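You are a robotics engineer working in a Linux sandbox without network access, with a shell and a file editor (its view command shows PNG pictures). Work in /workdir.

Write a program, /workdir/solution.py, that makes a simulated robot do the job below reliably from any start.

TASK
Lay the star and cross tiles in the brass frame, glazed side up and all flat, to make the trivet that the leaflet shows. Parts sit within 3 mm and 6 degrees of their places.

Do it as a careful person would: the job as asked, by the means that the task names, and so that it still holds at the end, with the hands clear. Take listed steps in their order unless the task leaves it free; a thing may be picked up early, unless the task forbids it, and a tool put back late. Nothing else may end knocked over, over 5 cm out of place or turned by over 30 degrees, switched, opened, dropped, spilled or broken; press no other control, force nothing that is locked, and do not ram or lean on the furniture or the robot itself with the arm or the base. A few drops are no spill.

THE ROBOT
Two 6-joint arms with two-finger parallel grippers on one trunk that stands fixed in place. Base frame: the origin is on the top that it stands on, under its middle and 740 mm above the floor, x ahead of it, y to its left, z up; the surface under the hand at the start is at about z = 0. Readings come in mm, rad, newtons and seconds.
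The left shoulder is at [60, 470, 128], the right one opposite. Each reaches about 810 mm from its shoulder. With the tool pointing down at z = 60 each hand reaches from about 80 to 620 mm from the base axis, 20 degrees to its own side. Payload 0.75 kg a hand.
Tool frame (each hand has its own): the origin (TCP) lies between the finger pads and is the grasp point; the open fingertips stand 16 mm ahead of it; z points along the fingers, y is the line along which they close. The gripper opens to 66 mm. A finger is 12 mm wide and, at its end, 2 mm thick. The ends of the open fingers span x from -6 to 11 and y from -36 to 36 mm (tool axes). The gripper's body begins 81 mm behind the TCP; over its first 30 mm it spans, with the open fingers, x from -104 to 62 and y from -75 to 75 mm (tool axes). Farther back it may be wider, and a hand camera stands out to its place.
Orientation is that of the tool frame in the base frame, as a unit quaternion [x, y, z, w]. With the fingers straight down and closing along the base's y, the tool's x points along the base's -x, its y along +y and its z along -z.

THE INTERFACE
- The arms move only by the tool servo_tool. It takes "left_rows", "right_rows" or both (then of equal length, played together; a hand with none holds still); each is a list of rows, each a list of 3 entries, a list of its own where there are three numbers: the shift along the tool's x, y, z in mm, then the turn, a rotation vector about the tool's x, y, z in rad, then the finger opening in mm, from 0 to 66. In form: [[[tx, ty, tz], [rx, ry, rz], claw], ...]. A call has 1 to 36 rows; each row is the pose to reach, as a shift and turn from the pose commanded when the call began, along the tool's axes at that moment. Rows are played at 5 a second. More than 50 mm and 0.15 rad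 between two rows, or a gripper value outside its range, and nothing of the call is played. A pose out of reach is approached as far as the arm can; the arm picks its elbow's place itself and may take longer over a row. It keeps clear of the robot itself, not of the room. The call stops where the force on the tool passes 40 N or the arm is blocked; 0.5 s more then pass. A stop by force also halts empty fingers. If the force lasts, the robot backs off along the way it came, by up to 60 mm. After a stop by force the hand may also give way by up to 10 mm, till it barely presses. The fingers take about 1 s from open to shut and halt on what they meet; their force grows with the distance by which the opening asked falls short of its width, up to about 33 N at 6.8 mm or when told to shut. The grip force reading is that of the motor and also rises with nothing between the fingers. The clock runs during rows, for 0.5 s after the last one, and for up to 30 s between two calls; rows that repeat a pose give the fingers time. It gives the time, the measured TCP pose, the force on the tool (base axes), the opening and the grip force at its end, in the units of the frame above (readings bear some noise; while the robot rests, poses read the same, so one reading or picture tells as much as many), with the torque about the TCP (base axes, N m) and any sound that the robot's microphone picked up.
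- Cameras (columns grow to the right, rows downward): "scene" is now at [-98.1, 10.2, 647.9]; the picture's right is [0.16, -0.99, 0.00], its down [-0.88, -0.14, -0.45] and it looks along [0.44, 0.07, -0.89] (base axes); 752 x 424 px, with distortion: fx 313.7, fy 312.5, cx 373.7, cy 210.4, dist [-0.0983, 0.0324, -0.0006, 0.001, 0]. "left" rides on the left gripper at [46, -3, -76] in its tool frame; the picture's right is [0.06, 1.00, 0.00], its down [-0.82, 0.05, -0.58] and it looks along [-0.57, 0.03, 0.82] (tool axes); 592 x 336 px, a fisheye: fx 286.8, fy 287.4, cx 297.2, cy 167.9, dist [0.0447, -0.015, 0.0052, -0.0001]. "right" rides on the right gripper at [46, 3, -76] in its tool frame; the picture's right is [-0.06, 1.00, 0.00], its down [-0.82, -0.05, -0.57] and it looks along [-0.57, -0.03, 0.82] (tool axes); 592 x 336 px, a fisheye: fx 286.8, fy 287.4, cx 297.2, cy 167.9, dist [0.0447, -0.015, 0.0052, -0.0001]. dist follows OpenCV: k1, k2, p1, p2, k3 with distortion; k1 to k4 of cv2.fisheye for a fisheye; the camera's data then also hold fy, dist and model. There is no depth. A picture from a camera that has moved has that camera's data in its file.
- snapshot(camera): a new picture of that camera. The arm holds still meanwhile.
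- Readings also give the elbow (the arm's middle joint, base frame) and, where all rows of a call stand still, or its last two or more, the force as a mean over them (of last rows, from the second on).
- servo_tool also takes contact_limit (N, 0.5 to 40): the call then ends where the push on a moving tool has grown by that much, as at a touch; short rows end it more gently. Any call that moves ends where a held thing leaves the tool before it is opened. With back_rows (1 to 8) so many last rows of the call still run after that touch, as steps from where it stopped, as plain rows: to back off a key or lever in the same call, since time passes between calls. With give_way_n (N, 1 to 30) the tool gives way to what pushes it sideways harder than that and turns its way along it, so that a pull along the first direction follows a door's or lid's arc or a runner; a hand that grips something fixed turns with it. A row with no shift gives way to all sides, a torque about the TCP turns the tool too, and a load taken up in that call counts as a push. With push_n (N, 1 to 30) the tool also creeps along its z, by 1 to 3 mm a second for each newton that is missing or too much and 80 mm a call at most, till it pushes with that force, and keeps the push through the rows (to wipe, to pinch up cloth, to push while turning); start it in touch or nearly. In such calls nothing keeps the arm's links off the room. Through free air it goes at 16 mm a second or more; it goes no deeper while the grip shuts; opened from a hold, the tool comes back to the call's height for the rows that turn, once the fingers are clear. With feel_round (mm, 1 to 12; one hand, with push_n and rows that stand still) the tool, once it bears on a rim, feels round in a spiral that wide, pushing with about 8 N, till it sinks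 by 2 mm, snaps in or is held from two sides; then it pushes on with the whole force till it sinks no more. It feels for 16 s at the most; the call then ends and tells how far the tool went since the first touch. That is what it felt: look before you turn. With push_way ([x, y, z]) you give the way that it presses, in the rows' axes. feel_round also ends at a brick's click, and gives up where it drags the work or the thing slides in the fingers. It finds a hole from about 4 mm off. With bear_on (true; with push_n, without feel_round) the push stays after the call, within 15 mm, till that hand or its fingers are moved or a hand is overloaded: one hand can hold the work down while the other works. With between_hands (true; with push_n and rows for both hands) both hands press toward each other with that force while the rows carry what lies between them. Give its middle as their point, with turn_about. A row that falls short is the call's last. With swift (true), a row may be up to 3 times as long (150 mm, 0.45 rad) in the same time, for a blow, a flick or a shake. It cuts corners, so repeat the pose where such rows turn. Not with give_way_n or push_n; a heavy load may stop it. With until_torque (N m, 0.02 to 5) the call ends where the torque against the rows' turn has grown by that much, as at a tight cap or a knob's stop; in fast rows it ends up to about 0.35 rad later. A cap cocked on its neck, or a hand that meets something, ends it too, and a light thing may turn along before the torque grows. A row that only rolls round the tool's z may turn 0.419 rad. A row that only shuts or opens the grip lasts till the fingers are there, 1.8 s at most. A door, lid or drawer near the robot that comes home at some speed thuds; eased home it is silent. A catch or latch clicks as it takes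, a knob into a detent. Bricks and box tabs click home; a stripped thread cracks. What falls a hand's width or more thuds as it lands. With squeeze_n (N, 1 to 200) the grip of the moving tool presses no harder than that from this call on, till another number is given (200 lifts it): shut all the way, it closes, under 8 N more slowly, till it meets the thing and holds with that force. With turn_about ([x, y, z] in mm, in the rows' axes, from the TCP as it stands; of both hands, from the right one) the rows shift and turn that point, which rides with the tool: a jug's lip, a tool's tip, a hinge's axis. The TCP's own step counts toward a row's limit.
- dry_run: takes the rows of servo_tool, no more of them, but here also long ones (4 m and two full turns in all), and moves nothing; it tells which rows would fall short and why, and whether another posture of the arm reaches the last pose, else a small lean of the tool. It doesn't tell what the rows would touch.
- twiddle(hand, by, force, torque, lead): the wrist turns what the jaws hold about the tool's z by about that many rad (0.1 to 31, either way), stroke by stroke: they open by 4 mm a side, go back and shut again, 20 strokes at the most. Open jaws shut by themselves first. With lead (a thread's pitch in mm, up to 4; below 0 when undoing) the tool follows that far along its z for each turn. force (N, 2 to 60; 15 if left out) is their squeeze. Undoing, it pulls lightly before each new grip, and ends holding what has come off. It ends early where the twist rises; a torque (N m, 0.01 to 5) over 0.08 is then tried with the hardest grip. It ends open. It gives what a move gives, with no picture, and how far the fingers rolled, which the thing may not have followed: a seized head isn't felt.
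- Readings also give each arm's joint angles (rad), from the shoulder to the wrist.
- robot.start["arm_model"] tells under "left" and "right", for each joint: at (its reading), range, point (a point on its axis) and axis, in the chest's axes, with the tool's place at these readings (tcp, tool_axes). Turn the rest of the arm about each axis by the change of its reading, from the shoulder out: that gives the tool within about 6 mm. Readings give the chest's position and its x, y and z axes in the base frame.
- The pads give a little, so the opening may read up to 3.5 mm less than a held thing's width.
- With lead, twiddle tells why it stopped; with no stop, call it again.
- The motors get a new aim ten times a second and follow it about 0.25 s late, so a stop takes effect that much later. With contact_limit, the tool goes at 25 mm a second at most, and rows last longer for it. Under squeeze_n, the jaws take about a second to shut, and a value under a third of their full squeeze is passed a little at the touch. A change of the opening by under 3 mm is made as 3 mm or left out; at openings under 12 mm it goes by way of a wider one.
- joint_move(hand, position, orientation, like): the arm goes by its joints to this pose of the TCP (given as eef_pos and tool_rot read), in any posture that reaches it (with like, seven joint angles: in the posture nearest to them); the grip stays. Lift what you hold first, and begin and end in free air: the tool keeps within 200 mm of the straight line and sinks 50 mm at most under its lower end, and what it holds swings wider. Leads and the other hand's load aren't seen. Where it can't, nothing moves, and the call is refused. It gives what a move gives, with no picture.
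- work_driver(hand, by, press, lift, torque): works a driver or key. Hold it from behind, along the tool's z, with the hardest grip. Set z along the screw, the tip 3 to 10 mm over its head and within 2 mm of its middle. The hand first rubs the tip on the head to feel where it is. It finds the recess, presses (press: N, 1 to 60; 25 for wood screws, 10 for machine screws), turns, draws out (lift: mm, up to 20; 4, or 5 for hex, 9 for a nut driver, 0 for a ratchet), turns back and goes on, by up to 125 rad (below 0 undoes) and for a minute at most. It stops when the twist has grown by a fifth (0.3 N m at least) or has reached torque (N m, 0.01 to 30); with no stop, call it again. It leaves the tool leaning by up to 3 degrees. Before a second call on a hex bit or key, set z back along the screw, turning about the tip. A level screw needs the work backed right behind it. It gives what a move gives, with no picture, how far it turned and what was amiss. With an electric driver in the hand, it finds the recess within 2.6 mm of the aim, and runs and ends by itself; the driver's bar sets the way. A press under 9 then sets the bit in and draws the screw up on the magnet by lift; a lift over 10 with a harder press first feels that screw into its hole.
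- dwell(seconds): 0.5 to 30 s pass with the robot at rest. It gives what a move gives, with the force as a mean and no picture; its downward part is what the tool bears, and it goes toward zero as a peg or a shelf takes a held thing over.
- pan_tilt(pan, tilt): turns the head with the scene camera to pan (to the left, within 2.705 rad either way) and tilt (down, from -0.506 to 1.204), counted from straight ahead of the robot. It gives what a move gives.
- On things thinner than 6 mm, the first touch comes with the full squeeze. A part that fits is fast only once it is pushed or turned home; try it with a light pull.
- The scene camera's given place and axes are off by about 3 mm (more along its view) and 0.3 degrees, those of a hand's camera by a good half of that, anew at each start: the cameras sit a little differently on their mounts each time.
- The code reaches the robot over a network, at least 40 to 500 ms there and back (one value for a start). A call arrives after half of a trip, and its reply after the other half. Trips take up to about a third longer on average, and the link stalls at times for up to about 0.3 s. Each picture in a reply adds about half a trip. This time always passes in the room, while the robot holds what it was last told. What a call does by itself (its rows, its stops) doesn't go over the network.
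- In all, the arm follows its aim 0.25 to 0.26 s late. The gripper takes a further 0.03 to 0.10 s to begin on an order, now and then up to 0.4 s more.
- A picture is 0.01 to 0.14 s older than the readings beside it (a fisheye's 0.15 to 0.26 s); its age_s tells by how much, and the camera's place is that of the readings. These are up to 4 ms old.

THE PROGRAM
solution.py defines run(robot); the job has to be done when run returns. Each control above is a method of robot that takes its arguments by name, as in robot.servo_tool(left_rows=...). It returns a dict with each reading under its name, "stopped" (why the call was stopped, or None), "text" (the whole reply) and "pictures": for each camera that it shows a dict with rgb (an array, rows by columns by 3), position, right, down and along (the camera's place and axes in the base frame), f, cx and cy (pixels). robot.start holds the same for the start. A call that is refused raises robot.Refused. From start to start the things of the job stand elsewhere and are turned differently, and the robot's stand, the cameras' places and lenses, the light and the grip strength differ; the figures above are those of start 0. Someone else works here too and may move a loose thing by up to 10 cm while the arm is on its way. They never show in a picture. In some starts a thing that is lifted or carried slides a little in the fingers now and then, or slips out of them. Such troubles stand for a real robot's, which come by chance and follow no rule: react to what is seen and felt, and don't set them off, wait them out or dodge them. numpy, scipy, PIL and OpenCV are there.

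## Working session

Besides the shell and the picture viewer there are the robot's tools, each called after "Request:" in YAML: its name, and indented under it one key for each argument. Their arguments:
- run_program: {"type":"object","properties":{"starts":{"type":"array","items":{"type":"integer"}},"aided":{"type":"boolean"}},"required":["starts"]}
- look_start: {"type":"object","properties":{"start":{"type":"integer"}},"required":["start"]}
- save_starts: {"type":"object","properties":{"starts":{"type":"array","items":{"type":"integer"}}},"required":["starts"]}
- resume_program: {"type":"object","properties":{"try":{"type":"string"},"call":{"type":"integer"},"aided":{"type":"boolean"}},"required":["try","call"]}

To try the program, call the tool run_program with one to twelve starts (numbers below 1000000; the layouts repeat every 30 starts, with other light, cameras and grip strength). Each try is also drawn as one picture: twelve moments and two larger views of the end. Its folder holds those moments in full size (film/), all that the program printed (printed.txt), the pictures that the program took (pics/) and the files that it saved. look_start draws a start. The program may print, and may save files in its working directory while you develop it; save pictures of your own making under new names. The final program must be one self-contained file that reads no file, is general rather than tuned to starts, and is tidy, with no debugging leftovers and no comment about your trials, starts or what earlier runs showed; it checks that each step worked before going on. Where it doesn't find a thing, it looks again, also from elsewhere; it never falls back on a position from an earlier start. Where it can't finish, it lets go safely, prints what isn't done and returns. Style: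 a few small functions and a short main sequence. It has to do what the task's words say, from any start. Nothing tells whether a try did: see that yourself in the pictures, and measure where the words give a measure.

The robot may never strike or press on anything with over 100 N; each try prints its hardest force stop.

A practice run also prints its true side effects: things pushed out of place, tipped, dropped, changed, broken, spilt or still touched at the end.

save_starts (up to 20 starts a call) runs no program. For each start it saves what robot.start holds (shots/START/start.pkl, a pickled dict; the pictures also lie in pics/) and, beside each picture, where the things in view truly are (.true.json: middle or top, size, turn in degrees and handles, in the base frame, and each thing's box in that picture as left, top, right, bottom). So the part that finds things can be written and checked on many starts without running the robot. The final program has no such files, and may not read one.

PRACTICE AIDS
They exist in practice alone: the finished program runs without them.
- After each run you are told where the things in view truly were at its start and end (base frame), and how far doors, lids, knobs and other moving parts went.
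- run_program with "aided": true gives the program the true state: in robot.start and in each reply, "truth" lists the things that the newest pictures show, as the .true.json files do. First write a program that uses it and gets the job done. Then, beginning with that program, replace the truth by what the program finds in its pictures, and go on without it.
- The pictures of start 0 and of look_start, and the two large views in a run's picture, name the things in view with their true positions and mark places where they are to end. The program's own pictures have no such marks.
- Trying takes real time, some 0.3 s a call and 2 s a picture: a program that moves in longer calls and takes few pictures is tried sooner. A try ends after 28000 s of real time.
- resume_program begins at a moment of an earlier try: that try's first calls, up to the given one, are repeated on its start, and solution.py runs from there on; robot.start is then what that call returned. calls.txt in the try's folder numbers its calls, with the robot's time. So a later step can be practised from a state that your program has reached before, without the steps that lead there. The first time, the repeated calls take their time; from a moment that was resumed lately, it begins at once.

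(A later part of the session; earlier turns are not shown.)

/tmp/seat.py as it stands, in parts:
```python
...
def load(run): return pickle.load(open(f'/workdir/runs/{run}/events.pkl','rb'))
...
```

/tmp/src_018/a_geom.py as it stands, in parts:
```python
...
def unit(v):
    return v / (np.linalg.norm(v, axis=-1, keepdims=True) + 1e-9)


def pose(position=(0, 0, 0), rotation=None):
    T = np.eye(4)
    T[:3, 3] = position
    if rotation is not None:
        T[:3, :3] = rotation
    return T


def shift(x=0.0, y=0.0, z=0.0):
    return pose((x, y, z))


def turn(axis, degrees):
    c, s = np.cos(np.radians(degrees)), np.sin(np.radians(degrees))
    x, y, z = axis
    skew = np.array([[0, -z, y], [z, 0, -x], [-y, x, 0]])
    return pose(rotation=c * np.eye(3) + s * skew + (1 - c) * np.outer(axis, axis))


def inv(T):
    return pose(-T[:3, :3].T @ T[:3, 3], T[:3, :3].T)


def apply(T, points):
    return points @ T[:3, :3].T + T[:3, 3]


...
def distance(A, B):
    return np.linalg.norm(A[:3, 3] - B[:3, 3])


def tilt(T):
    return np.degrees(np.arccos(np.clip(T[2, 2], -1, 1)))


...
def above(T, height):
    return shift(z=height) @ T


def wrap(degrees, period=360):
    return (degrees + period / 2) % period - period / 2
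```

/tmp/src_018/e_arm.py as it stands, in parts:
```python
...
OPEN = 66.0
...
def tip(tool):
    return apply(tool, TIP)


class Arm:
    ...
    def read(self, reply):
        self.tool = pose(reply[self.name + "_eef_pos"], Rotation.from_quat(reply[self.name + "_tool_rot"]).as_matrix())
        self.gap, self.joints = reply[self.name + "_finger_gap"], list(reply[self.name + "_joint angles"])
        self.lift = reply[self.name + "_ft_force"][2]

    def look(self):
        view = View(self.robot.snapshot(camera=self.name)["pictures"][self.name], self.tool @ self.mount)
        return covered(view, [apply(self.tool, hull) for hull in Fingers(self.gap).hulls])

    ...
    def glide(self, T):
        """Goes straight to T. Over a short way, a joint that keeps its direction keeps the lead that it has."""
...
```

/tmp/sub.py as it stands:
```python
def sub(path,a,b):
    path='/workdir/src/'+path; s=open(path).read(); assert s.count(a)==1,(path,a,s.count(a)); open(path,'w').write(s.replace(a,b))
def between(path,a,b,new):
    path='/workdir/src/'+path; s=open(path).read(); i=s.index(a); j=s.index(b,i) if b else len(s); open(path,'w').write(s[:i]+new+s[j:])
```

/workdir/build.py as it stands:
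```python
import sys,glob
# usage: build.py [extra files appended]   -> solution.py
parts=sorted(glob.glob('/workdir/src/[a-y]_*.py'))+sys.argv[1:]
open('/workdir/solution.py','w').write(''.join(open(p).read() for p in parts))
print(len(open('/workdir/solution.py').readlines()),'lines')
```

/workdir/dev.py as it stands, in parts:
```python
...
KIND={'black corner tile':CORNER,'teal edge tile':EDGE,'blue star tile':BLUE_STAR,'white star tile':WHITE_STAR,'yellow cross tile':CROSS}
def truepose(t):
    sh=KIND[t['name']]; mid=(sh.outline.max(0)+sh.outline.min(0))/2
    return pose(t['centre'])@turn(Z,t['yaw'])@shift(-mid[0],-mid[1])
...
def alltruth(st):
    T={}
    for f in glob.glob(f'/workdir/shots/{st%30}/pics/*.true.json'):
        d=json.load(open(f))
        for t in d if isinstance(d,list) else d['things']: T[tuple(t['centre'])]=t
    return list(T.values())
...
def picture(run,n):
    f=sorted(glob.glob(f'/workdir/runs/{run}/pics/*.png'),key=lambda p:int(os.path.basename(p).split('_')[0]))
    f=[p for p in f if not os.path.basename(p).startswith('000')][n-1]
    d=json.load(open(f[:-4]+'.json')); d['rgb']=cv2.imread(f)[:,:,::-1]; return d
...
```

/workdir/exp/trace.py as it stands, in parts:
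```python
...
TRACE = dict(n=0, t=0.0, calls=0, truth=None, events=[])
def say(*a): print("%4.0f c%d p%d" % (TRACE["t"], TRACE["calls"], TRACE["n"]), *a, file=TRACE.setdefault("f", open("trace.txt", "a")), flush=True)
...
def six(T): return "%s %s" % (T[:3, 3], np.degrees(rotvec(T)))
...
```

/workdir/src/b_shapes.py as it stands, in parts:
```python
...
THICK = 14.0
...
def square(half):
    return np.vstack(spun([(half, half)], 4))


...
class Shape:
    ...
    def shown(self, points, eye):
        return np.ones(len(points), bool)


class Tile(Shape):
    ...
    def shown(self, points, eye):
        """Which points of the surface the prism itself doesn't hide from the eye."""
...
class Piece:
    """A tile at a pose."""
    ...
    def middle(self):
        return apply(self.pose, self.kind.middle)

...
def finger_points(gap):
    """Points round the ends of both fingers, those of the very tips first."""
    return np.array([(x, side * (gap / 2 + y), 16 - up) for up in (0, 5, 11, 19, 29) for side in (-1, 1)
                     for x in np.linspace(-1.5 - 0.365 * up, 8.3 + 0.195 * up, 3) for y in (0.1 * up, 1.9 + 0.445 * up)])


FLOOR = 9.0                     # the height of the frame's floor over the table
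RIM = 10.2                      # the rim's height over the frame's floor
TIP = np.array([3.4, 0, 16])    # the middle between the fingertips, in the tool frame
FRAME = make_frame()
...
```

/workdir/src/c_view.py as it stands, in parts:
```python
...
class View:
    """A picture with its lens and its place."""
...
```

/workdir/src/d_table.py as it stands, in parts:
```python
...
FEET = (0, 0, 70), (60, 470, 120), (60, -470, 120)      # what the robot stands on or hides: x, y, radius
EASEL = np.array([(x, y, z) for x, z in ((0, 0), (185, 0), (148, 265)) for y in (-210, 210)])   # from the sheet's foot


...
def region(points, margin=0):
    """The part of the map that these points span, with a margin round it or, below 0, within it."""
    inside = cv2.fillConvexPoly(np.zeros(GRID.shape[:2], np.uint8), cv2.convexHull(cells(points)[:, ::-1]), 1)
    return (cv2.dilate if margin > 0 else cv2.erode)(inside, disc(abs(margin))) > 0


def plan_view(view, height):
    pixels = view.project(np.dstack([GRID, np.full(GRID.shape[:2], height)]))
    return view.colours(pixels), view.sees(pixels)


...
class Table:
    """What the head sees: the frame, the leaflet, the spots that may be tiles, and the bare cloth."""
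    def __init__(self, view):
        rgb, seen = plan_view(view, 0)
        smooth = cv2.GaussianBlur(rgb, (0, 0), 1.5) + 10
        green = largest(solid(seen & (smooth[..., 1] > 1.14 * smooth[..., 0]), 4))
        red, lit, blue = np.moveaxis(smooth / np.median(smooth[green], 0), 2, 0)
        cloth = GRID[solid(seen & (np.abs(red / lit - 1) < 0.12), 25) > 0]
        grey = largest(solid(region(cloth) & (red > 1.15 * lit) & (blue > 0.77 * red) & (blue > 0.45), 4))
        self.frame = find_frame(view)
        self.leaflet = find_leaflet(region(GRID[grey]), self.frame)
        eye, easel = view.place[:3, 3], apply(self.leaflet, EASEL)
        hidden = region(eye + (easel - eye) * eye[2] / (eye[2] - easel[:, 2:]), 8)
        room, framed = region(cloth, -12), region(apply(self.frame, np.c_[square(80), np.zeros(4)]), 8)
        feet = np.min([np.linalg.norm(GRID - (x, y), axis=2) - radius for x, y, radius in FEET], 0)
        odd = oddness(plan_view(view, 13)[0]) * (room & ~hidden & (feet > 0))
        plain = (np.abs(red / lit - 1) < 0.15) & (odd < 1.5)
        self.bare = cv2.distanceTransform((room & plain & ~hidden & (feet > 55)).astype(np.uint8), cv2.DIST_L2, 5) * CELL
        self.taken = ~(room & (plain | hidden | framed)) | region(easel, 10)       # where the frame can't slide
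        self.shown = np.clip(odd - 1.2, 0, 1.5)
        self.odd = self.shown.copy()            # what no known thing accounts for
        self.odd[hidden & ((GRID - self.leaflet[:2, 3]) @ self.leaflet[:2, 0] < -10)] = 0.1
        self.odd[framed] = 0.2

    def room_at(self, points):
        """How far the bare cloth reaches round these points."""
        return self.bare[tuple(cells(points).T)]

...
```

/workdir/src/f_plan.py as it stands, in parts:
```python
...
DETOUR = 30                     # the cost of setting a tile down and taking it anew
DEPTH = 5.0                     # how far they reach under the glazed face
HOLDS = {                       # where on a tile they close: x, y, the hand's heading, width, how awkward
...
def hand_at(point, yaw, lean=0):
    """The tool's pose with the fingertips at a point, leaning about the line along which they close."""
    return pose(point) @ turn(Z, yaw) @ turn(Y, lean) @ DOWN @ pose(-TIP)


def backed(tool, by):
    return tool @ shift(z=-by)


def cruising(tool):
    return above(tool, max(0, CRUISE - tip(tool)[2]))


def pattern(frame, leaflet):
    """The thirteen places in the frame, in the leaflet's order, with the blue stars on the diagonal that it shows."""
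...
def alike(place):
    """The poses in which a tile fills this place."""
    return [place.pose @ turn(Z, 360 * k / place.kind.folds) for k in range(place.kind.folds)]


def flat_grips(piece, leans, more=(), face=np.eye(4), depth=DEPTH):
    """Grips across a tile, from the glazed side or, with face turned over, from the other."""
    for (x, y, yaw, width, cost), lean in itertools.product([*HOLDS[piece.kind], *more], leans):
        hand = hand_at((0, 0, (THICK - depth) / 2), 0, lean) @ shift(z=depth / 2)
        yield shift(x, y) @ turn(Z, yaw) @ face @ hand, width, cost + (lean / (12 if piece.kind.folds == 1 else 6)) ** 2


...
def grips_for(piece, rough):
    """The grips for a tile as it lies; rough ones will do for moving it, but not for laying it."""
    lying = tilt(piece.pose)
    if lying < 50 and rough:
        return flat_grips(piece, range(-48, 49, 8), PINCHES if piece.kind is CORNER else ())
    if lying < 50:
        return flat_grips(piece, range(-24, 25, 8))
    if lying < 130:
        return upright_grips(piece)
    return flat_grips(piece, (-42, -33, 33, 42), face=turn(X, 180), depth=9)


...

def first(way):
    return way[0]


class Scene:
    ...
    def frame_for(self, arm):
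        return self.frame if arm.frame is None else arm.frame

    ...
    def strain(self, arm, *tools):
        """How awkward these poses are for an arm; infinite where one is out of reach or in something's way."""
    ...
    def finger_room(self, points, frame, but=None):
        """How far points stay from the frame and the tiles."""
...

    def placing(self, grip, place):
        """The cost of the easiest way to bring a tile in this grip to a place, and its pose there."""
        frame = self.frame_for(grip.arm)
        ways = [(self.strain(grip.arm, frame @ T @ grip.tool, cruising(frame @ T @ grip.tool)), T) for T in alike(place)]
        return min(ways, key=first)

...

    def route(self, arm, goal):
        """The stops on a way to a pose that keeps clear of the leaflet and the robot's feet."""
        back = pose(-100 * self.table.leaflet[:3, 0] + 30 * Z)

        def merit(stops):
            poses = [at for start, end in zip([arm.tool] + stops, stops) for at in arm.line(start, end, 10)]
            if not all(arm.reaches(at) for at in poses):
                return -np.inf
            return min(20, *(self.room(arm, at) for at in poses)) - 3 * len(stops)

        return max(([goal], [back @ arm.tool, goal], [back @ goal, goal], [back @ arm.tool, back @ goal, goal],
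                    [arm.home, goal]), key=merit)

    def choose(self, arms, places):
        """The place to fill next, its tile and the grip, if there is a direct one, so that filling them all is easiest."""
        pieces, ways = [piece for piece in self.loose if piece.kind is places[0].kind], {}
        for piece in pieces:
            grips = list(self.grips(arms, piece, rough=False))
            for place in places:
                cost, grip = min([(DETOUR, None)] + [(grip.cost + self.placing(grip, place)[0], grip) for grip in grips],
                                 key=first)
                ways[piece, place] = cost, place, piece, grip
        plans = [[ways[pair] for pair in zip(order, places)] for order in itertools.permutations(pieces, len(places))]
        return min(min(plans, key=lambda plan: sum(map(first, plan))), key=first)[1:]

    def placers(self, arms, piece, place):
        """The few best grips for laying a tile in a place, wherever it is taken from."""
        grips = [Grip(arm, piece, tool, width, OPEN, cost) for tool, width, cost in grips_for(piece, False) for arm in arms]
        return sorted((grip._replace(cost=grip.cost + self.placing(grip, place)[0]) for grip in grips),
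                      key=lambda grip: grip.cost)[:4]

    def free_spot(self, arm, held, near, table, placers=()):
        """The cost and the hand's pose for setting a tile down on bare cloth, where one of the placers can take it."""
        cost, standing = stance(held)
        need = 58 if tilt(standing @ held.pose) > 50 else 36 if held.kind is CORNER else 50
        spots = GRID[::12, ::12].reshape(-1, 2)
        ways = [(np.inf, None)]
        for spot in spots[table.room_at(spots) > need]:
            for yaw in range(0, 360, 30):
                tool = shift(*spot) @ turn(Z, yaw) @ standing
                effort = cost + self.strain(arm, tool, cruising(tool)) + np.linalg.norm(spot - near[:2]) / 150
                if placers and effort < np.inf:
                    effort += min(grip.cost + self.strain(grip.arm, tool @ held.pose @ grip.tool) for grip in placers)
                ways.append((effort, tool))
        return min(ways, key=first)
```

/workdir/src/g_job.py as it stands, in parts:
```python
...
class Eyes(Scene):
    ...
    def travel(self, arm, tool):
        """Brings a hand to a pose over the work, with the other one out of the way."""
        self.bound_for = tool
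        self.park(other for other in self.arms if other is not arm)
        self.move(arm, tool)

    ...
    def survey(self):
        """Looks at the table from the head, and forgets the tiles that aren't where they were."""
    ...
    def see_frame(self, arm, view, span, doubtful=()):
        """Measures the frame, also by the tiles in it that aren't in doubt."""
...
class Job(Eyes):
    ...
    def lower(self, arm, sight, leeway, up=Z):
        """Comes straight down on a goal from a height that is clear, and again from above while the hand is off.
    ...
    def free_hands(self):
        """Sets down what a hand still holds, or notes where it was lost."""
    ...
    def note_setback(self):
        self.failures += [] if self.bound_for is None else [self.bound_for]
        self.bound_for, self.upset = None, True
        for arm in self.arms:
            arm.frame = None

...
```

View /workdir/v/a.png

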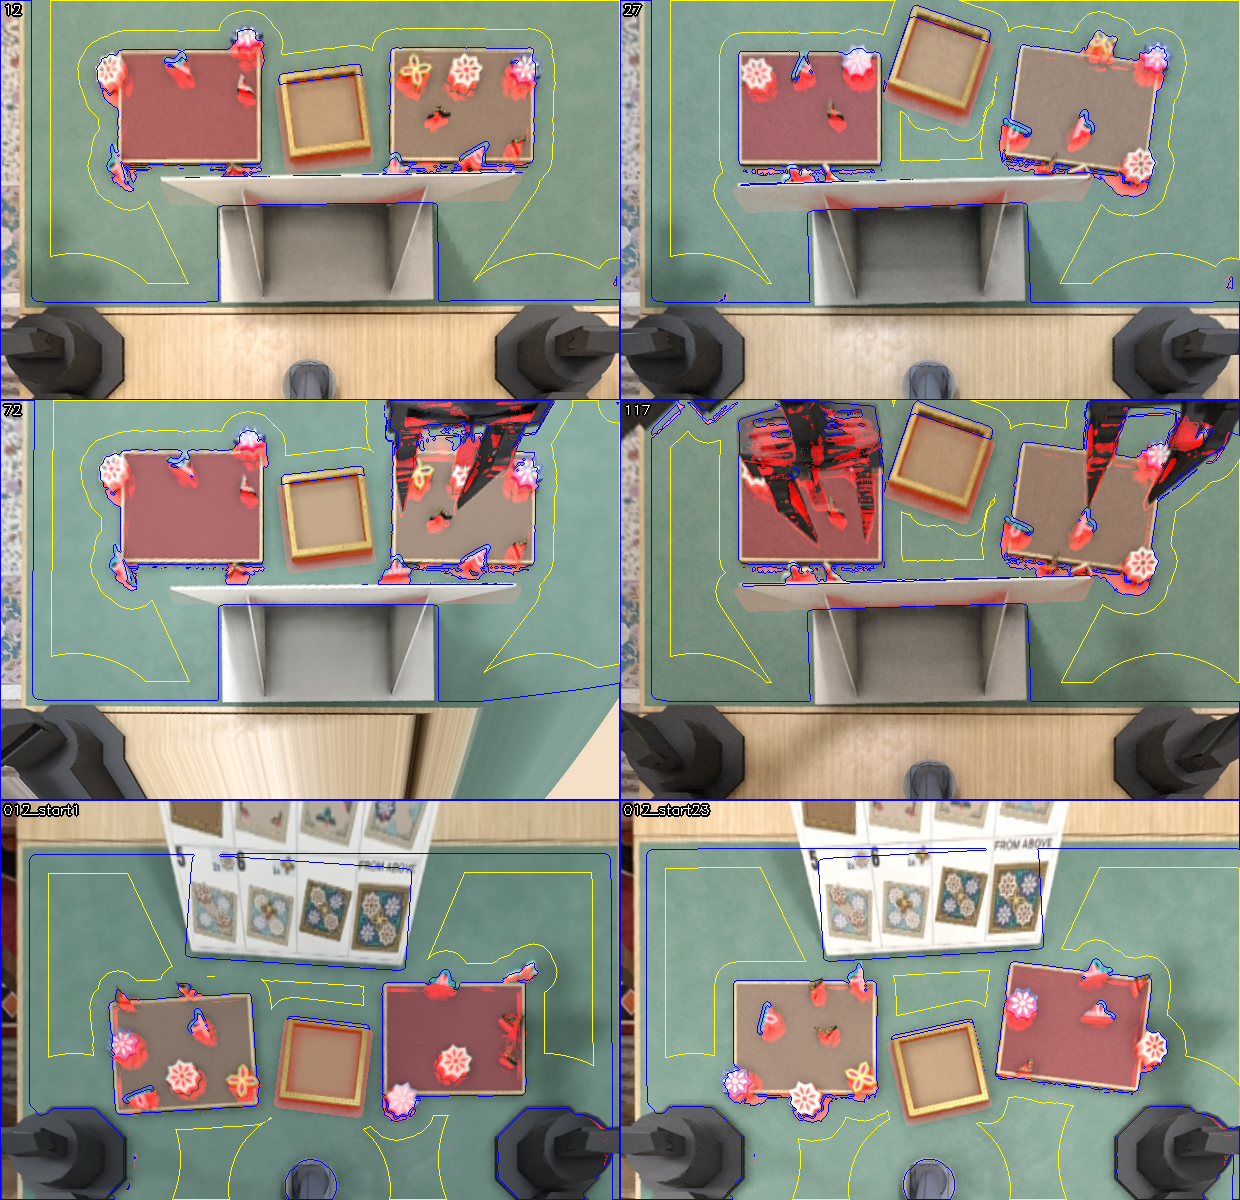

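```bash
cd /workdir && export OMP_NUM_THREADS=1 OPENBLAS_NUM_THREADS=1; cat > /tmp/e3.py <<'E'
exec(open('/workdir/exp/sub.py').read())
between('d_table.py','        eye, easel = view.place','        feet = np.min','''        easel, rim = apply(self.leaflet, EASEL), apply(self.frame, BRIM)
        room, hidden = region(cloth, -12), shadow(view, easel)
''')
between('d_table.py','        self.taken = ','    def room_at','''        self.taken = ~(room & (plain | hidden | shadow(view, rim))) | region(easel, 10)    # where the frame can't slide
        self.shown = np.clip(odd - 1.2, 0, 1.5)
        self.odd = self.shown.copy()            # what no known thing accounts for
        self.odd[hidden & ~self.taken] = 0.1
        self.odd[region(rim, 8)] = 0.2

''')
sub('d_table.py','''def plan_view(view, height):''','''def shadow(view, corners):
    """The part of the map that a thing with these corners hides."""
    eye = view.place[:3, 3]
    return region(eye + (corners - eye) * eye[2] / (eye[2] - corners[:, 2:]), 8)


def plan_view(view, height):''')
sub('d_table.py','''EASEL = np.array([(x, y, z) for x, z in ((0, 0), (185, 0), (148, 265)) for y in (-210, 210)])   # from the sheet's foot
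''','')
sub('b_shapes.py','''TIP = np.array''','''BRIM = np.array([(x, y, z) for x, y in square(80) for z in (-FLOOR, THICK)])      # the corners of the filled frame
EASEL = np.array([(x, y, z) for x, z in ((0, 0), (185, 0), (148, 265)) for y in (-210, 210)])   # from the sheet's foot
TIP = np.array''')
sub('f_plan.py','''        return flat_grips(piece, range(-24, 25, 8))''','''        return flat_grips(piece, range(-32, 33, 8))''')
between('f_plan.py','    def placing(self','    def route','''    def seat_strain(self, arm, tool):
        return self.strain(arm, tool, above(tool, 25), cruising(backed(tool, 25)))

    def placing(self, grip, place):
        """The cost of the easiest way to bring a tile in this grip to a place, and its pose there."""
        frame = self.frame_for(grip.arm)
        return min([(self.seat_strain(grip.arm, frame @ T @ grip.tool), T) for T in alike(place)], key=first)

    def effort(self, arm, place, way=0 * Z):
        """The least cost of filling a place with an arm, if the frame were slid some way."""
        seat = pose(way) @ self.frame_for(arm) @ place.pose
        return min(cost + self.seat_strain(arm, seat @ tool) for tool, _, cost in grips_for(place, False))

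    def viewpoint(self, arms, point, height, around=0, slant=0, then=0 * Z):
        """The arm and pose from which a point is easiest to look at, turned round it and slanting toward the camera.

        The hand has to be able to go on from there by then."""
        ways = []
        for arm, swing, lean in itertools.product(arms, (0, -50, 50, -100, 100, 160), range(-12, 49, 6)):
            x, y, _ = point - arm.shoulder
            tool = (pose(point) @ turn(Z, np.degrees(np.arctan2(y, x))) @ turn(Y, -lean) @ turn(Z, wrap(around + swing))
                    @ hand_at((0, 0, 0), 0, -slant) @ shift(6, 0, -height))
            cost = self.strain(arm, tool, pose(then) @ tool) + abs(lean) / 6 + abs(swing) / 25
            ways.append((cost + distance(arm.tool, tool) / 400, arm, tool))
        cost, arm, tool = min(ways, key=first)
        return (arm, tool) if cost < np.inf else (None, None)

''')
between('f_plan.py','    def choose(self','    def placers','''    def choose(self, arms, places):
        """The cost, place, tile and grip, if there is a direct one, to go on with, so that filling them all is easiest."""
        pieces, ways = [piece for piece in self.loose if piece.kind is places[0].kind], {}
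        for piece in pieces:
            grips = list(self.grips(arms, piece, rough=False))
            for place in places:
                detour = min(DETOUR + self.effort(nearest(arms, piece.middle()), place), BEYOND)
                cost, grip = min([(detour, None)] + [(grip.cost + self.placing(grip, place)[0], grip) for grip in grips],
                                 key=first)
                ways[piece, place] = cost, place, piece, grip
        plans = [[ways[pair] for pair in zip(order, places)] for order in itertools.permutations(pieces, len(places))]
        return min(min(plans, key=lambda plan: sum(map(first, plan))), key=first)

    def unease(self, arms, empty, way=0 * Z):
        """What it would cost to fill these places, the earlier ones above all, with the frame slid some way."""
        total = 0
        for rank, (kind, places) in enumerate(itertools.groupby(empty, lambda place: place.kind)):
            hands = [nearest(arms, piece.middle()) for piece in self.loose if piece.kind is kind]
            costs = [{arm: min(self.effort(arm, place, way), BEYOND) for arm in set(hands)} for place in places]
            total += min(sum(cost[arm] for cost, arm in zip(costs, order))
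                         for order in itertools.permutations(hands, len(costs))) * (1 if rank else 3)
        return total

    def best_slide(self, arms, empty):
        """The way over free cloth that brings the frame best into reach, even if it ends a little off."""
        rim, ways = apply(self.frame, BRIM), []
        for aside in (0, -15, 15, -30, 30):
            line = [np.array([ahead, aside, 0.0]) for ahead in range(-220, 101, 10)]
            blocked = [self.table.taken[region(np.r_[rim, rim + way])].sum() for way in line]
            costs = [self.unease(arms, empty, way) + area / 4 + np.linalg.norm(way) / 20 if area < 200 else np.inf
                     for way, area in zip(line, blocked)]
            ways += zip(np.convolve(np.minimum(costs, 5000), (0.1, 0.8, 0.1), "same")[1:-1], line[1:-1])
        return min(ways, key=first)[1]

''')
sub('f_plan.py','''def first(way):''','''def nearest(arms, point):
    return min(arms, key=lambda arm: np.linalg.norm(point - arm.shoulder))


def first(way):''')
sub('f_plan.py','''DEPTH = 5.0 ''','''BEYOND = 80                     # that of a place beyond the reach of the arm that has its tile
DEPTH = 5.0 ''')
sub('f_plan.py',"# how far they reach under the glazed face","# how far the fingertips reach under the glazed face")
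E
python3 /tmp/e3.py; cat > /tmp/r4.py <<'E'
exec(open('/workdir/dev.py').read())
class R: pass
np.set_printoptions(precision=0)
for st in (12,27):
    r=R(); r.start=pickle.load(open(f'shots/{st}/start.pkl','rb'))
    j=Job(r); j.table=Table(View(picture(f'018_start{st}',1))); j.frame=j.table.frame; j.places=pattern(j.frame,j.table.leaflet)
    j.loose=[Piece(KIND[x['name']],truepose(x)) for x in alltruth(st) if x['name'] in KIND]
    print(st,'views',[j.viewpoint(j.arms,p.middle(),70)[0] is not None for p in j.loose].count(False),'grips',[len(list(j.grips(j.arms,p))) for p in j.loose])
    t=time.time(); way=j.best_slide(j.arms,j.places); print(way,'%.1fs'%(time.time()-t),j.unease(j.arms,j.places),j.unease(j.arms,j.places,way))
    for a in j.arms: print(np.array([j.effort(a,p,way) for p in j.places]))
    for w in (way,unit(way)*60):
      for out in range(65,30,-5):
        arm,tool=j.viewpoint(j.arms,apply(j.frame,2*Z)+out*unit(way),0,then=w)
        print(' ',out,arm and (arm.name,round(180-tilt(tool)),round(j.finger_room(apply(tool,finger_points(0)),j.frame),1)),end='')
      print()
E
python3 /tmp/r4.py
```

```text
12 views 0 grips [266, 23, 47, 124, 5, 34, 216, 23, 2, 42, 38, 43, 12]
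[-60.  15.   0.] 24.0s 747.47415772629 257.04225553018983
[ 7.  7. inf inf  4. inf 13. 16. 11. 34. inf 10. 35.]
[inf inf  5. 11. inf 11.  6. inf inf 21. 11. inf inf]
  65 None  60 None  55 None  50 None  45 None  40 None  35 None
  65 None  60 None  55 None  50 None  45 None  40 None  35 None
27 views 0 grips [217, 36, 36, 136, 35, 81, 213, 22, 9, 152, 3, 41, 11]
[-170.    0.    0.] 28.6s 1239.6472975193838 402.45101332462536
[inf  5. inf inf 10. 11. inf inf 13. inf inf 33. 34.]
[12. inf  6.  3. 11. inf  3.  8. 22.  5.  8. 23. 31.]
  65 None  60 None  55 None  50 None  45 None  40 None  35 None
  65 ('right', 36, np.float64(-3.8))  60 ('right', 36, np.float64(-3.6))  55 ('right', 36, np.float64(-1.4))  50 ('right', 36, np.float64(-0.3))  45 ('right', 36, np.float64(4.4))  40 ('right', 36, np.float64(5.5))  35 ('right', 36, np.float64(6.0))
```

```bash
cd /workdir && export OMP_NUM_THREADS=1 OPENBLAS_NUM_THREADS=1; cat > exp/drag.py <<'E'

def _run(robot):
    j = Job(robot); j.survey()
    for depth, dx in ((5, -40), (10, 40), (15, -40), (20, 40), (15, -40)):
      try:
        way = dx * X
        arm, tool = j.viewpoint(j.arms, apply(j.frame, 0 * Z), 0, then=way)
        if arm is None: say("none"); break
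        def sight(span):
            j.see_frame(arm, arm.look(), span)
            return pose(apply(arm.frame, 2 * Z) - tip(tool)) @ tool, THICK
        j.travel(arm, backed(tool, 70)); arm.grip(0)
        j.lower(arm, sight, 3)
        before = arm.frame; t0 = TRACE["truth"]
        low = above(arm.tool, -depth - 2)
        arm.glide(low); arm.glide(pose(way) @ low)
        j.see_frame(arm, arm.look(), 42); mid = arm.frame
        arm.glide(above(arm.tool, 40)); arm.grip(OPEN)
        j.see_frame(arm, arm.look(), 42)
        tr = lambda T: [(t["centre"], t["yaw"]) for t in T if "frame" in t["name"]]
        say("RESULT", depth, dx, "lean %.0f" % (180 - tilt(tool)), six(inv(before) @ mid), tr(t0), tr(TRACE["truth"]))
        j.survey()
      except Setback: 
        j.note_setback(); j.free_hands(); j.survey()
E
python3 build.py exp/trace.py exp/drag.py
```

```text
1682 lines
```

Request:
run_program:
  starts: [12,17]
  aided: true

```text
start 12: the program ran to its end; ended at 493 s after 223 calls; force stops 0; side effects: none; picture: runs/023_start12/film.png
truly, at the start (base frame, mm): brass trivet frame middle [537.0, -32.0, 10.0], turned -83.0 degrees; black corner tile middle [465.0, -413.0, 16.0], turned -159.0 degrees; teal edge tile middle [441.0, -326.0, 16.0], turned 120.0 degrees; blue star tile middle [612.0, -419.0, 16.0], turned -164.0 degrees; black corner tile middle [419.0, 147.0, 7.0], turned 145.0 degrees; teal edge tile middle [630.0, 246.0, 16.0], turned -122.0 degrees; white star tile middle [608.0, -303.0, 16.0], turned 96.0 degrees; black corner tile middle [523.0, -252.0, 16.0], turned 140.0 degrees; teal edge tile middle [437.0, -167.0, 12.0], turned -84.0 degrees; blue star tile middle [678.0, 120.0, 13.0], turned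 14.0 degrees; black corner tile middle [586.0, 118.0, 16.0], turned -102.0 degrees; teal edge tile middle [435.0, 380.0, 11.0], turned 13.0 degrees; white star tile middle [616.0, 386.0, 14.0], turned 27.0 degrees; yellow cross tile middle [609.0, -206.0, 16.0], turned 99.0 degrees; trivet leaflet middle [270.0, -35.0, 133.0], turned 91.0 degrees; brown felt board middle [556.0, -302.0, 5.0], turned 89.0 degrees
truly, at the end (base frame, mm): brass trivet frame middle [537.0, -32.0, 10.0], turned -83.0 degrees; black corner tile middle [465.0, -413.0, 16.0], turned -159.0 degrees; teal edge tile middle [441.0, -326.0, 16.0], turned 120.0 degrees; blue star tile middle [612.0, -419.0, 16.0], turned -164.0 degrees; black corner tile middle [419.0, 147.0, 7.0], turned 145.0 degrees; teal edge tile middle [630.0, 246.0, 16.0], turned -122.0 degrees; white star tile middle [608.0, -303.0, 16.0], turned 96.0 degrees; black corner tile middle [523.0, -252.0, 16.0], turned 140.0 degrees; teal edge tile middle [437.0, -167.0, 12.0], turned -84.0 degrees; blue star tile middle [678.0, 120.0, 13.0], turned 14.0 degrees; black corner tile middle [586.0, 118.0, 16.0], turned -102.0 degrees; teal edge tile middle [435.0, 380.0, 11.0], turned 13.0 degrees; white star tile middle [616.0, 386.0, 14.0], turned 27.0 degrees; yellow cross tile middle [609.0, -206.0, 16.0], turned 99.0 degrees; brown felt board middle [556.0, -302.0, 5.0], turned 89.0 degrees; red felt board middle [555.0, 235.0, 5.0], turned 90.0 degrees

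start 17: the program ran to its end; ended at 295 s after 110 calls; force stops 0; side effects: none; picture: runs/023_start17/film.png
truly, at the start (base frame, mm): brass trivet frame middle [347.0, -30.0, 10.0], turned -179.0 degrees; black corner tile middle [389.0, 234.0, 16.0], turned -6.0 degrees; teal edge tile middle [350.0, 285.0, 16.0], turned 0.0 degrees; blue star tile middle [258.0, 401.0, 13.0], turned 119.0 degrees; black corner tile middle [360.0, -151.0, 16.0], turned -159.0 degrees; teal edge tile middle [414.0, -271.0, 11.0], turned -44.0 degrees; white star tile middle [243.0, 245.0, 16.0], turned -83.0 degrees; black corner tile middle [247.0, 314.0, 16.0], turned 103.0 degrees; teal edge tile middle [424.0, 150.0, 7.0], turned 92.0 degrees; blue star tile middle [169.0, -251.0, 13.0], turned -72.0 degrees; black corner tile middle [258.0, -201.0, 16.0], turned -131.0 degrees; teal edge tile middle [363.0, -431.0, 11.0], turned -151.0 degrees; white star tile middle [312.0, -313.0, 16.0], turned -27.0 degrees; yellow cross tile middle [175.0, 87.0, 7.0], turned 17.0 degrees; brown felt board middle [295.0, 245.0, 5.0], turned -90.0 degrees; red felt board middle [294.0, -279.0, 5.0], turned -87.0 degrees
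truly, at the end (base frame, mm): brass trivet frame middle [347.0, -30.0, 10.0], turned -179.0 degrees; black corner tile middle [389.0, 234.0, 16.0], turned -6.0 degrees; teal edge tile middle [350.0, 285.0, 16.0], turned 0.0 degrees; blue star tile middle [258.0, 401.0, 13.0], turned 119.0 degrees; black corner tile middle [360.0, -151.0, 16.0], turned -159.0 degrees; teal edge tile middle [414.0, -271.0, 11.0], turned -44.0 degrees; white star tile middle [243.0, 245.0, 16.0], turned -83.0 degrees; black corner tile middle [247.0, 314.0, 16.0], turned 103.0 degrees; teal edge tile middle [424.0, 150.0, 7.0], turned 92.0 degrees; blue star tile middle [169.0, -251.0, 13.0], turned -72.0 degrees; black corner tile middle [258.0, -201.0, 16.0], turned -131.0 degrees; teal edge tile middle [363.0, -431.0, 11.0], turned -151.0 degrees; white star tile middle [312.0, -313.0, 16.0], turned -27.0 degrees; yellow cross tile middle [175.0, 87.0, 7.0], turned 17.0 degrees; red felt board middle [294.0, -279.0, 5.0], turned -87.0 degrees; brown felt board middle [295.0, 245.0, 5.0], turned -90.0 degrees
```

```bash
cd /workdir && for s in 12 17; do grep -B7 -E "RESULT|SETBACK" runs/023_start$s/trace.txt | grep -E "glide|RESULT|SETBACK" | cut -c1-190 | tail -26; echo; done
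```

```text
  73 c34 p14   glide l 7 to [534.6 -35.8   7. ] err [ 0.9 -0.9  7.1] [-0.4 -0.2  0. ] F [-1.3  1.6  7.9]
  76 c35 p14   glide l 41 to [494.6 -35.8   7. ] err [9.9 5.2 7.1] [-0.6 -1.   0.8] F [ 5.1 -4.5  0.8]
  82 c37 p15   glide l 40 to [504.5 -30.6  54.2] err [-2.3 -0.7 -2.6] [ 0.4  0.1 -0.3] F [ 0.4 -0.7 -2. ]
  85 c39 p16 RESULT 5 -40 lean 36 [-0.6 -0.5  0.8] [-0.1  0.2 -0.1] [([537.0, -32.0, 10.0], -83.0)] [([537.0, -32.0, 10.0], -83.0)]
 180 c83 p36   glide l 12 to [533.1 -36.5   2.8] err [ 2.4 -2.7 12.1] [-1.  -0.8 -0.1] F [-4.   4.4 10.1]
 183 c84 p36   glide l 40 to [573.1 -36.5   2.8] err [ -8.  -12.6  11.9] [-1.1 -0.3 -0.9] F [-6.8  5.   7.1]
 190 c86 p37   glide l 40 to [565.1 -49.   54.7] err [ 0.5  0.5 -2.8] [ 0.5  0.3 -0.1] F [ 3.1 -2.8 -1.8]
 193 c88 p38 RESULT 10 40 lean 42 [ 1.   0.6 -1. ] [0.  0.2 0. ] [([537.0, -32.0, 10.0], -83.0)] [([537.0, -32.0, 10.0], -83.0)]
 259 c116 p50   glide l 15 to [535.9 -35.   26.1] err [ 0.2  0.6 -3. ] [ 0.6  0.2 -0.1] F [ 0.5 -0.7  1.6]
 263 c118 p51   glide l 11 to [536.1 -34.4  12.3] err [-0.2  0.2  1.7] [0. 0. 0.] F [-0.1  0.   3.3]
 266 c120 p52   glide l 17 to [535.9 -34.2  -3. ] err [ 3.8 -3.9 17.2] [-1.6 -1.5  0.1] F [-2.4  1.7 14.3]
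 269 c121 p52 SETBACK the left arm didn't get there: it came to rest far off
 378 c172 p73   glide l 13 to [534.7 -35.6  26.5] err [-0.5  1.6 -2.2] [ 0.2  0.1 -0.1] F [-0.1 -0.3  1.3]
 382 c174 p74   glide l 12 to [534.3 -34.   12.8] err [ 1.2 -1.   2.1] [-0.1 -0.2  0.1] F [-1.8  2.2  3.1]
 385 c176 p75 SETBACK the left arm didn't get there: it came to rest far off
 460 c209 p87   glide l 11 to [535.6 -35.5  26.1] err [ 0.1  1.7 -1.9] [0.4 0.  0.1] F [0.1 0.  1.8]
 463 c211 p88   glide l 12 to [535.7 -33.8  12.5] err [ 0.8 -0.7  1.6] [-0.1 -0.2  0. ] F [-1.1  0.7  5.1]
 466 c213 p89   glide l 17 to [536.4 -34.5  -3. ] err [ 3.1 -3.3 17.1] [-1.2 -1.  -0. ] F [-4.6  4.  15.4]
 470 c214 p89 SETBACK the left arm didn't get there: it came to rest far off

  44 c16 p5   glide r 7 to [347.4 -32.7   3. ] err [0.3 0.  6.3] [ 0.1 -0.1  0. ] F [-2.9 -3.7 12.8]
  47 c17 p5   glide r 41 to [307.4 -32.7   3. ] err [10.9 -2.9  6.4] [ 0.7 -1.  -0.8] F [4.1 3.7 3.3]
  53 c19 p6   glide r 40 to [318.3 -35.6  49.4] err [-0.7  0.9 -0.4] [-0.  -0.   0.2] F [ 0.3  0.4 -2. ]
  56 c21 p7 RESULT 5 -40 lean 0 [ 0.5 -0.9 -1.2] [ 0.   0.1 -0.3] [([347.0, -30.0, 10.0], -179.0)] [([347.0, -30.0, 10.0], -179.0)]
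  92 c31 p10   glide r 13 to [347.  -32.6  24.7] err [ 0.2  0.1 -0.5] [ 0.4 -0.2  0.1] F [1.3 0.9 2. ]
  96 c33 p11   glide r 13 to [347.1 -32.4  10.9] err [ 0.5 -0.5  1.1] [ 0.1 -0.1 -0.3] F [0.7 0.6 1.1]
  99 c35 p12   glide r 12 to [347.7 -32.9   0. ] err [1.2 1.4 9.7] [ 0.6 -0.3  0.1] F [-3.1 -4.4 17.1]
 102 c36 p12 SETBACK the right arm didn't get there: it came to rest far off
 145 c51 p15   glide r 12 to [346.7 -32.1  24.8] err [-0.9  1.1  0.9] [-0.1 -0.1  0.3] F [-0.3  0.6  0.9]
 149 c53 p16   glide r 15 to [345.8 -31.   10.9] err [-0.2  0.   0.8] [-0.   0.3 -0.3] F [0.8 0.3 1.4]
 153 c55 p17   glide r 17 to [345.6 -31.   -5.3] err [ 0.2 -0.2 14.5] [ 0.3 -0.2 -0. ] F [-10.  -14.1  23.1]
 156 c56 p17 SETBACK the right arm didn't get there: it came to rest far off
 210 c77 p23   glide r 15 to [347.1 -32.4  24.6] err [ 0.5 -0.5 -0.5] [ 0.1  0.  -0.1] F [ 0.2 -0.8  1.7]
 214 c79 p24   glide r 13 to [347.6 -32.8  10.8] err [-0.5 -0.5 -1.1] [-0.1  0.1  0.1] F [-0.8 -3.8  4.2]
 218 c81 p25 SETBACK the right arm didn't get there: it came to rest far off
 261 c96 p28   glide r 13 to [346.5 -32.2  24.8] err [-0.6 -0.8 -0.6] [-0.4  0.2  0.2] F [0.8 0.7 1.9]
 265 c98 p29   glide r 13 to [345.9 -33.   10.9] err [ 0.3 -0.3  0.9] [ 0.2 -0.  -0.4] F [0.4 0.4 1.6]
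 268 c100 p30   glide r 17 to [346.2 -33.3  -5.2] err [ 1.1  1.5 14.6] [ 0.5 -0.5  0.2] F [-4.9 -6.7 21.6]
 272 c101 p30 SETBACK the right arm didn't get there: it came to rest far off
```

```bash
cd /workdir; grep -E "miss|glide|RESULT" runs/023_start12/trace.txt | sed -n 4,34p | cut -c1-150; ls runs/018_start27/film
```

```text
  32 c10 p2   glide l 56 to [535.7 -35.6  41.1] err [-1.3 -0.3 -0.9] [-0.2  0.2 -0.1] F [-5.3  5.5  0. ]
  35 c12 p3   glide l 14 to [536.6 -34.7  26.1] err [ 0.1  0.8 -3.6] [0.3 0.5 0.1] F [ 0.2 -0.1  1.7]
  35 c13 p4   miss [1.7 8.3] release None drift [0.4 0.3 0. ]
  38 c14 p4   glide l 8 to [536.7 -34.   14.2] err [ 0.4 -0.2 -0. ] [-0.2 -0.3 -0. ] F [ 1.1 -1.3  7.2]
  38 c15 p5   miss [2.1 1.9] release None drift [-0.7  0.8  0. ]
  42 c16 p5   glide l 26 to [535.3 -35.2  40.3] err [ 0.5  0.4 -1.2] [0.1 0.2 0.2] F [ 1.9 -1.8 -2.6]
  45 c18 p6   glide l 13 to [535.8 -35.1  26.2] err [-3.1 -0.7 -3.5] [ 0.1  0.4 -0.3] F [-2.5  0.9  0.8]
  45 c19 p7   miss [ 2.9 10.1] release None drift [-1.2  0.7  0. ]
  49 c20 p7   glide l 10 to [532.7 -35.8  12.5] err [ 0.7 -0.7  1.4] [-0.2 -0.2  0.1] F [-1.1  0.4  5.9]
  49 c21 p8   miss [2.1 1.7] release None drift [-1.6  0.6  0. ]
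  53 c22 p8   glide l 26 to [535.2 -35.3  40.2] err [-0.1 -0.9  0.6] [-0.2  0.   0. ] F [ 5.5 -5.4 -2.4]
  56 c24 p9   glide l 15 to [536.  -35.   26.3] err [ 0.1  0.4 -1.8] [ 0.1  0.  -0. ] F [ 0.4 -0.6  2.1]
  56 c25 p10   miss [ 1.1 12. ] release None drift [-2.3  0.3  0. ]
  59 c26 p10   glide l 12 to [536.  -34.5  12.4] err [1.  0.  1.6] [ 0.1 -0.2 -0.2] F [ 0.3 -0.5  5.5]
  59 c27 p11   miss [2.2 1.8] release None drift [-2.4 -0.   0. ]
  63 c28 p11   glide l 26 to [535.2 -35.6  40.2] err [ 0.6  0.7 -1.7] [ 0.7  0.  -0.1] F [ 0.9 -1.3 -2.2]
  66 c30 p12   glide l 13 to [535.2 -35.3  26. ] err [-0.8 -0.2 -1.8] [0.2 0.4 0.1] F [ 0.3 -0.2  1.1]
  66 c31 p13   miss [ 0.9 11.7] release None drift [-2.3 -0.   0. ]
  70 c32 p13   glide l 12 to [534.5 -35.5  12.5] err [ 0.1 -0.3  1.5] [-0.2 -0.2 -0. ] F [-0.1  0.7  5.9]
  70 c33 p14   miss [0.7 1.7] release None drift [-2.4 -0.1  0. ]
  73 c34 p14   glide l 7 to [534.6 -35.8   7. ] err [ 0.9 -0.9  7.1] [-0.4 -0.2  0. ] F [-1.3  1.6  7.9]
  76 c35 p14   glide l 41 to [494.6 -35.8   7. ] err [9.9 5.2 7.1] [-0.6 -1.   0.8] F [ 5.1 -4.5  0.8]
  82 c37 p15   glide l 40 to [504.5 -30.6  54.2] err [-2.3 -0.7 -2.6] [ 0.4  0.1 -0.3] F [ 0.4 -0.7 -2. ]
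  85 c39 p16 RESULT 5 -40 lean 36 [-0.6 -0.5  0.8] [-0.1  0.2 -0.1] [([537.0, -32.0, 10.0], -83.0)] [([537.0, -32.0, 10.0], -83.0)]
  92 c40 p16   glide l 21 to [496.9 -26.   75. ] err [ 0.5  0.6 -2.7] [ 0.3  0.  -0. ] F [ 4.4 -4.3 -0.4]
 100 c41 p16   glide l 565 to [296.6 470.  274. ] err [-0.9 -1.  -2.6] [-0.2  0.5 -0.2] F [-0.1 -0.2 -1.3]
 110 c44 p17   glide l 540 to [496.8   7.3  57. ] err [ 0.3 -0.6  0.1] [ 0.  -0.1  0.1] F [-3.5  3.   1.1]
 118 c47 p18   glide l 58 to [534.7 -35.9  41.3] err [-1.1 -0.6 -1.6] [-0.1  0.3 -0. ] F [-3.9  4.7  0. ]
 122 c49 p19   glide l 14 to [536.  -34.6  26.4] err [-0.1 -0.2 -0.9] [ 0.1 -0.1 -0.1] F [0.6 0.1 1.8]
 122 c50 p20   miss [ 0.9 13. ] release None drift [1.1 1.2 0. ]
 125 c51 p20   glide l 13 to [535.8 -34.7  12.5] err [ 1.1 -1.1  2.3] [-0.3 -0.1 -0.1] F [ 0.6 -0.6  6.6]
00_0s.png
01_158s.png
02_486s.png
03_743s.png
04_1050s.png
05_1259s.png
06_1606s.png
07_1755s.png
08_1910s.png
09_2152s.png
10_2228s.png
11_2310s.png
```

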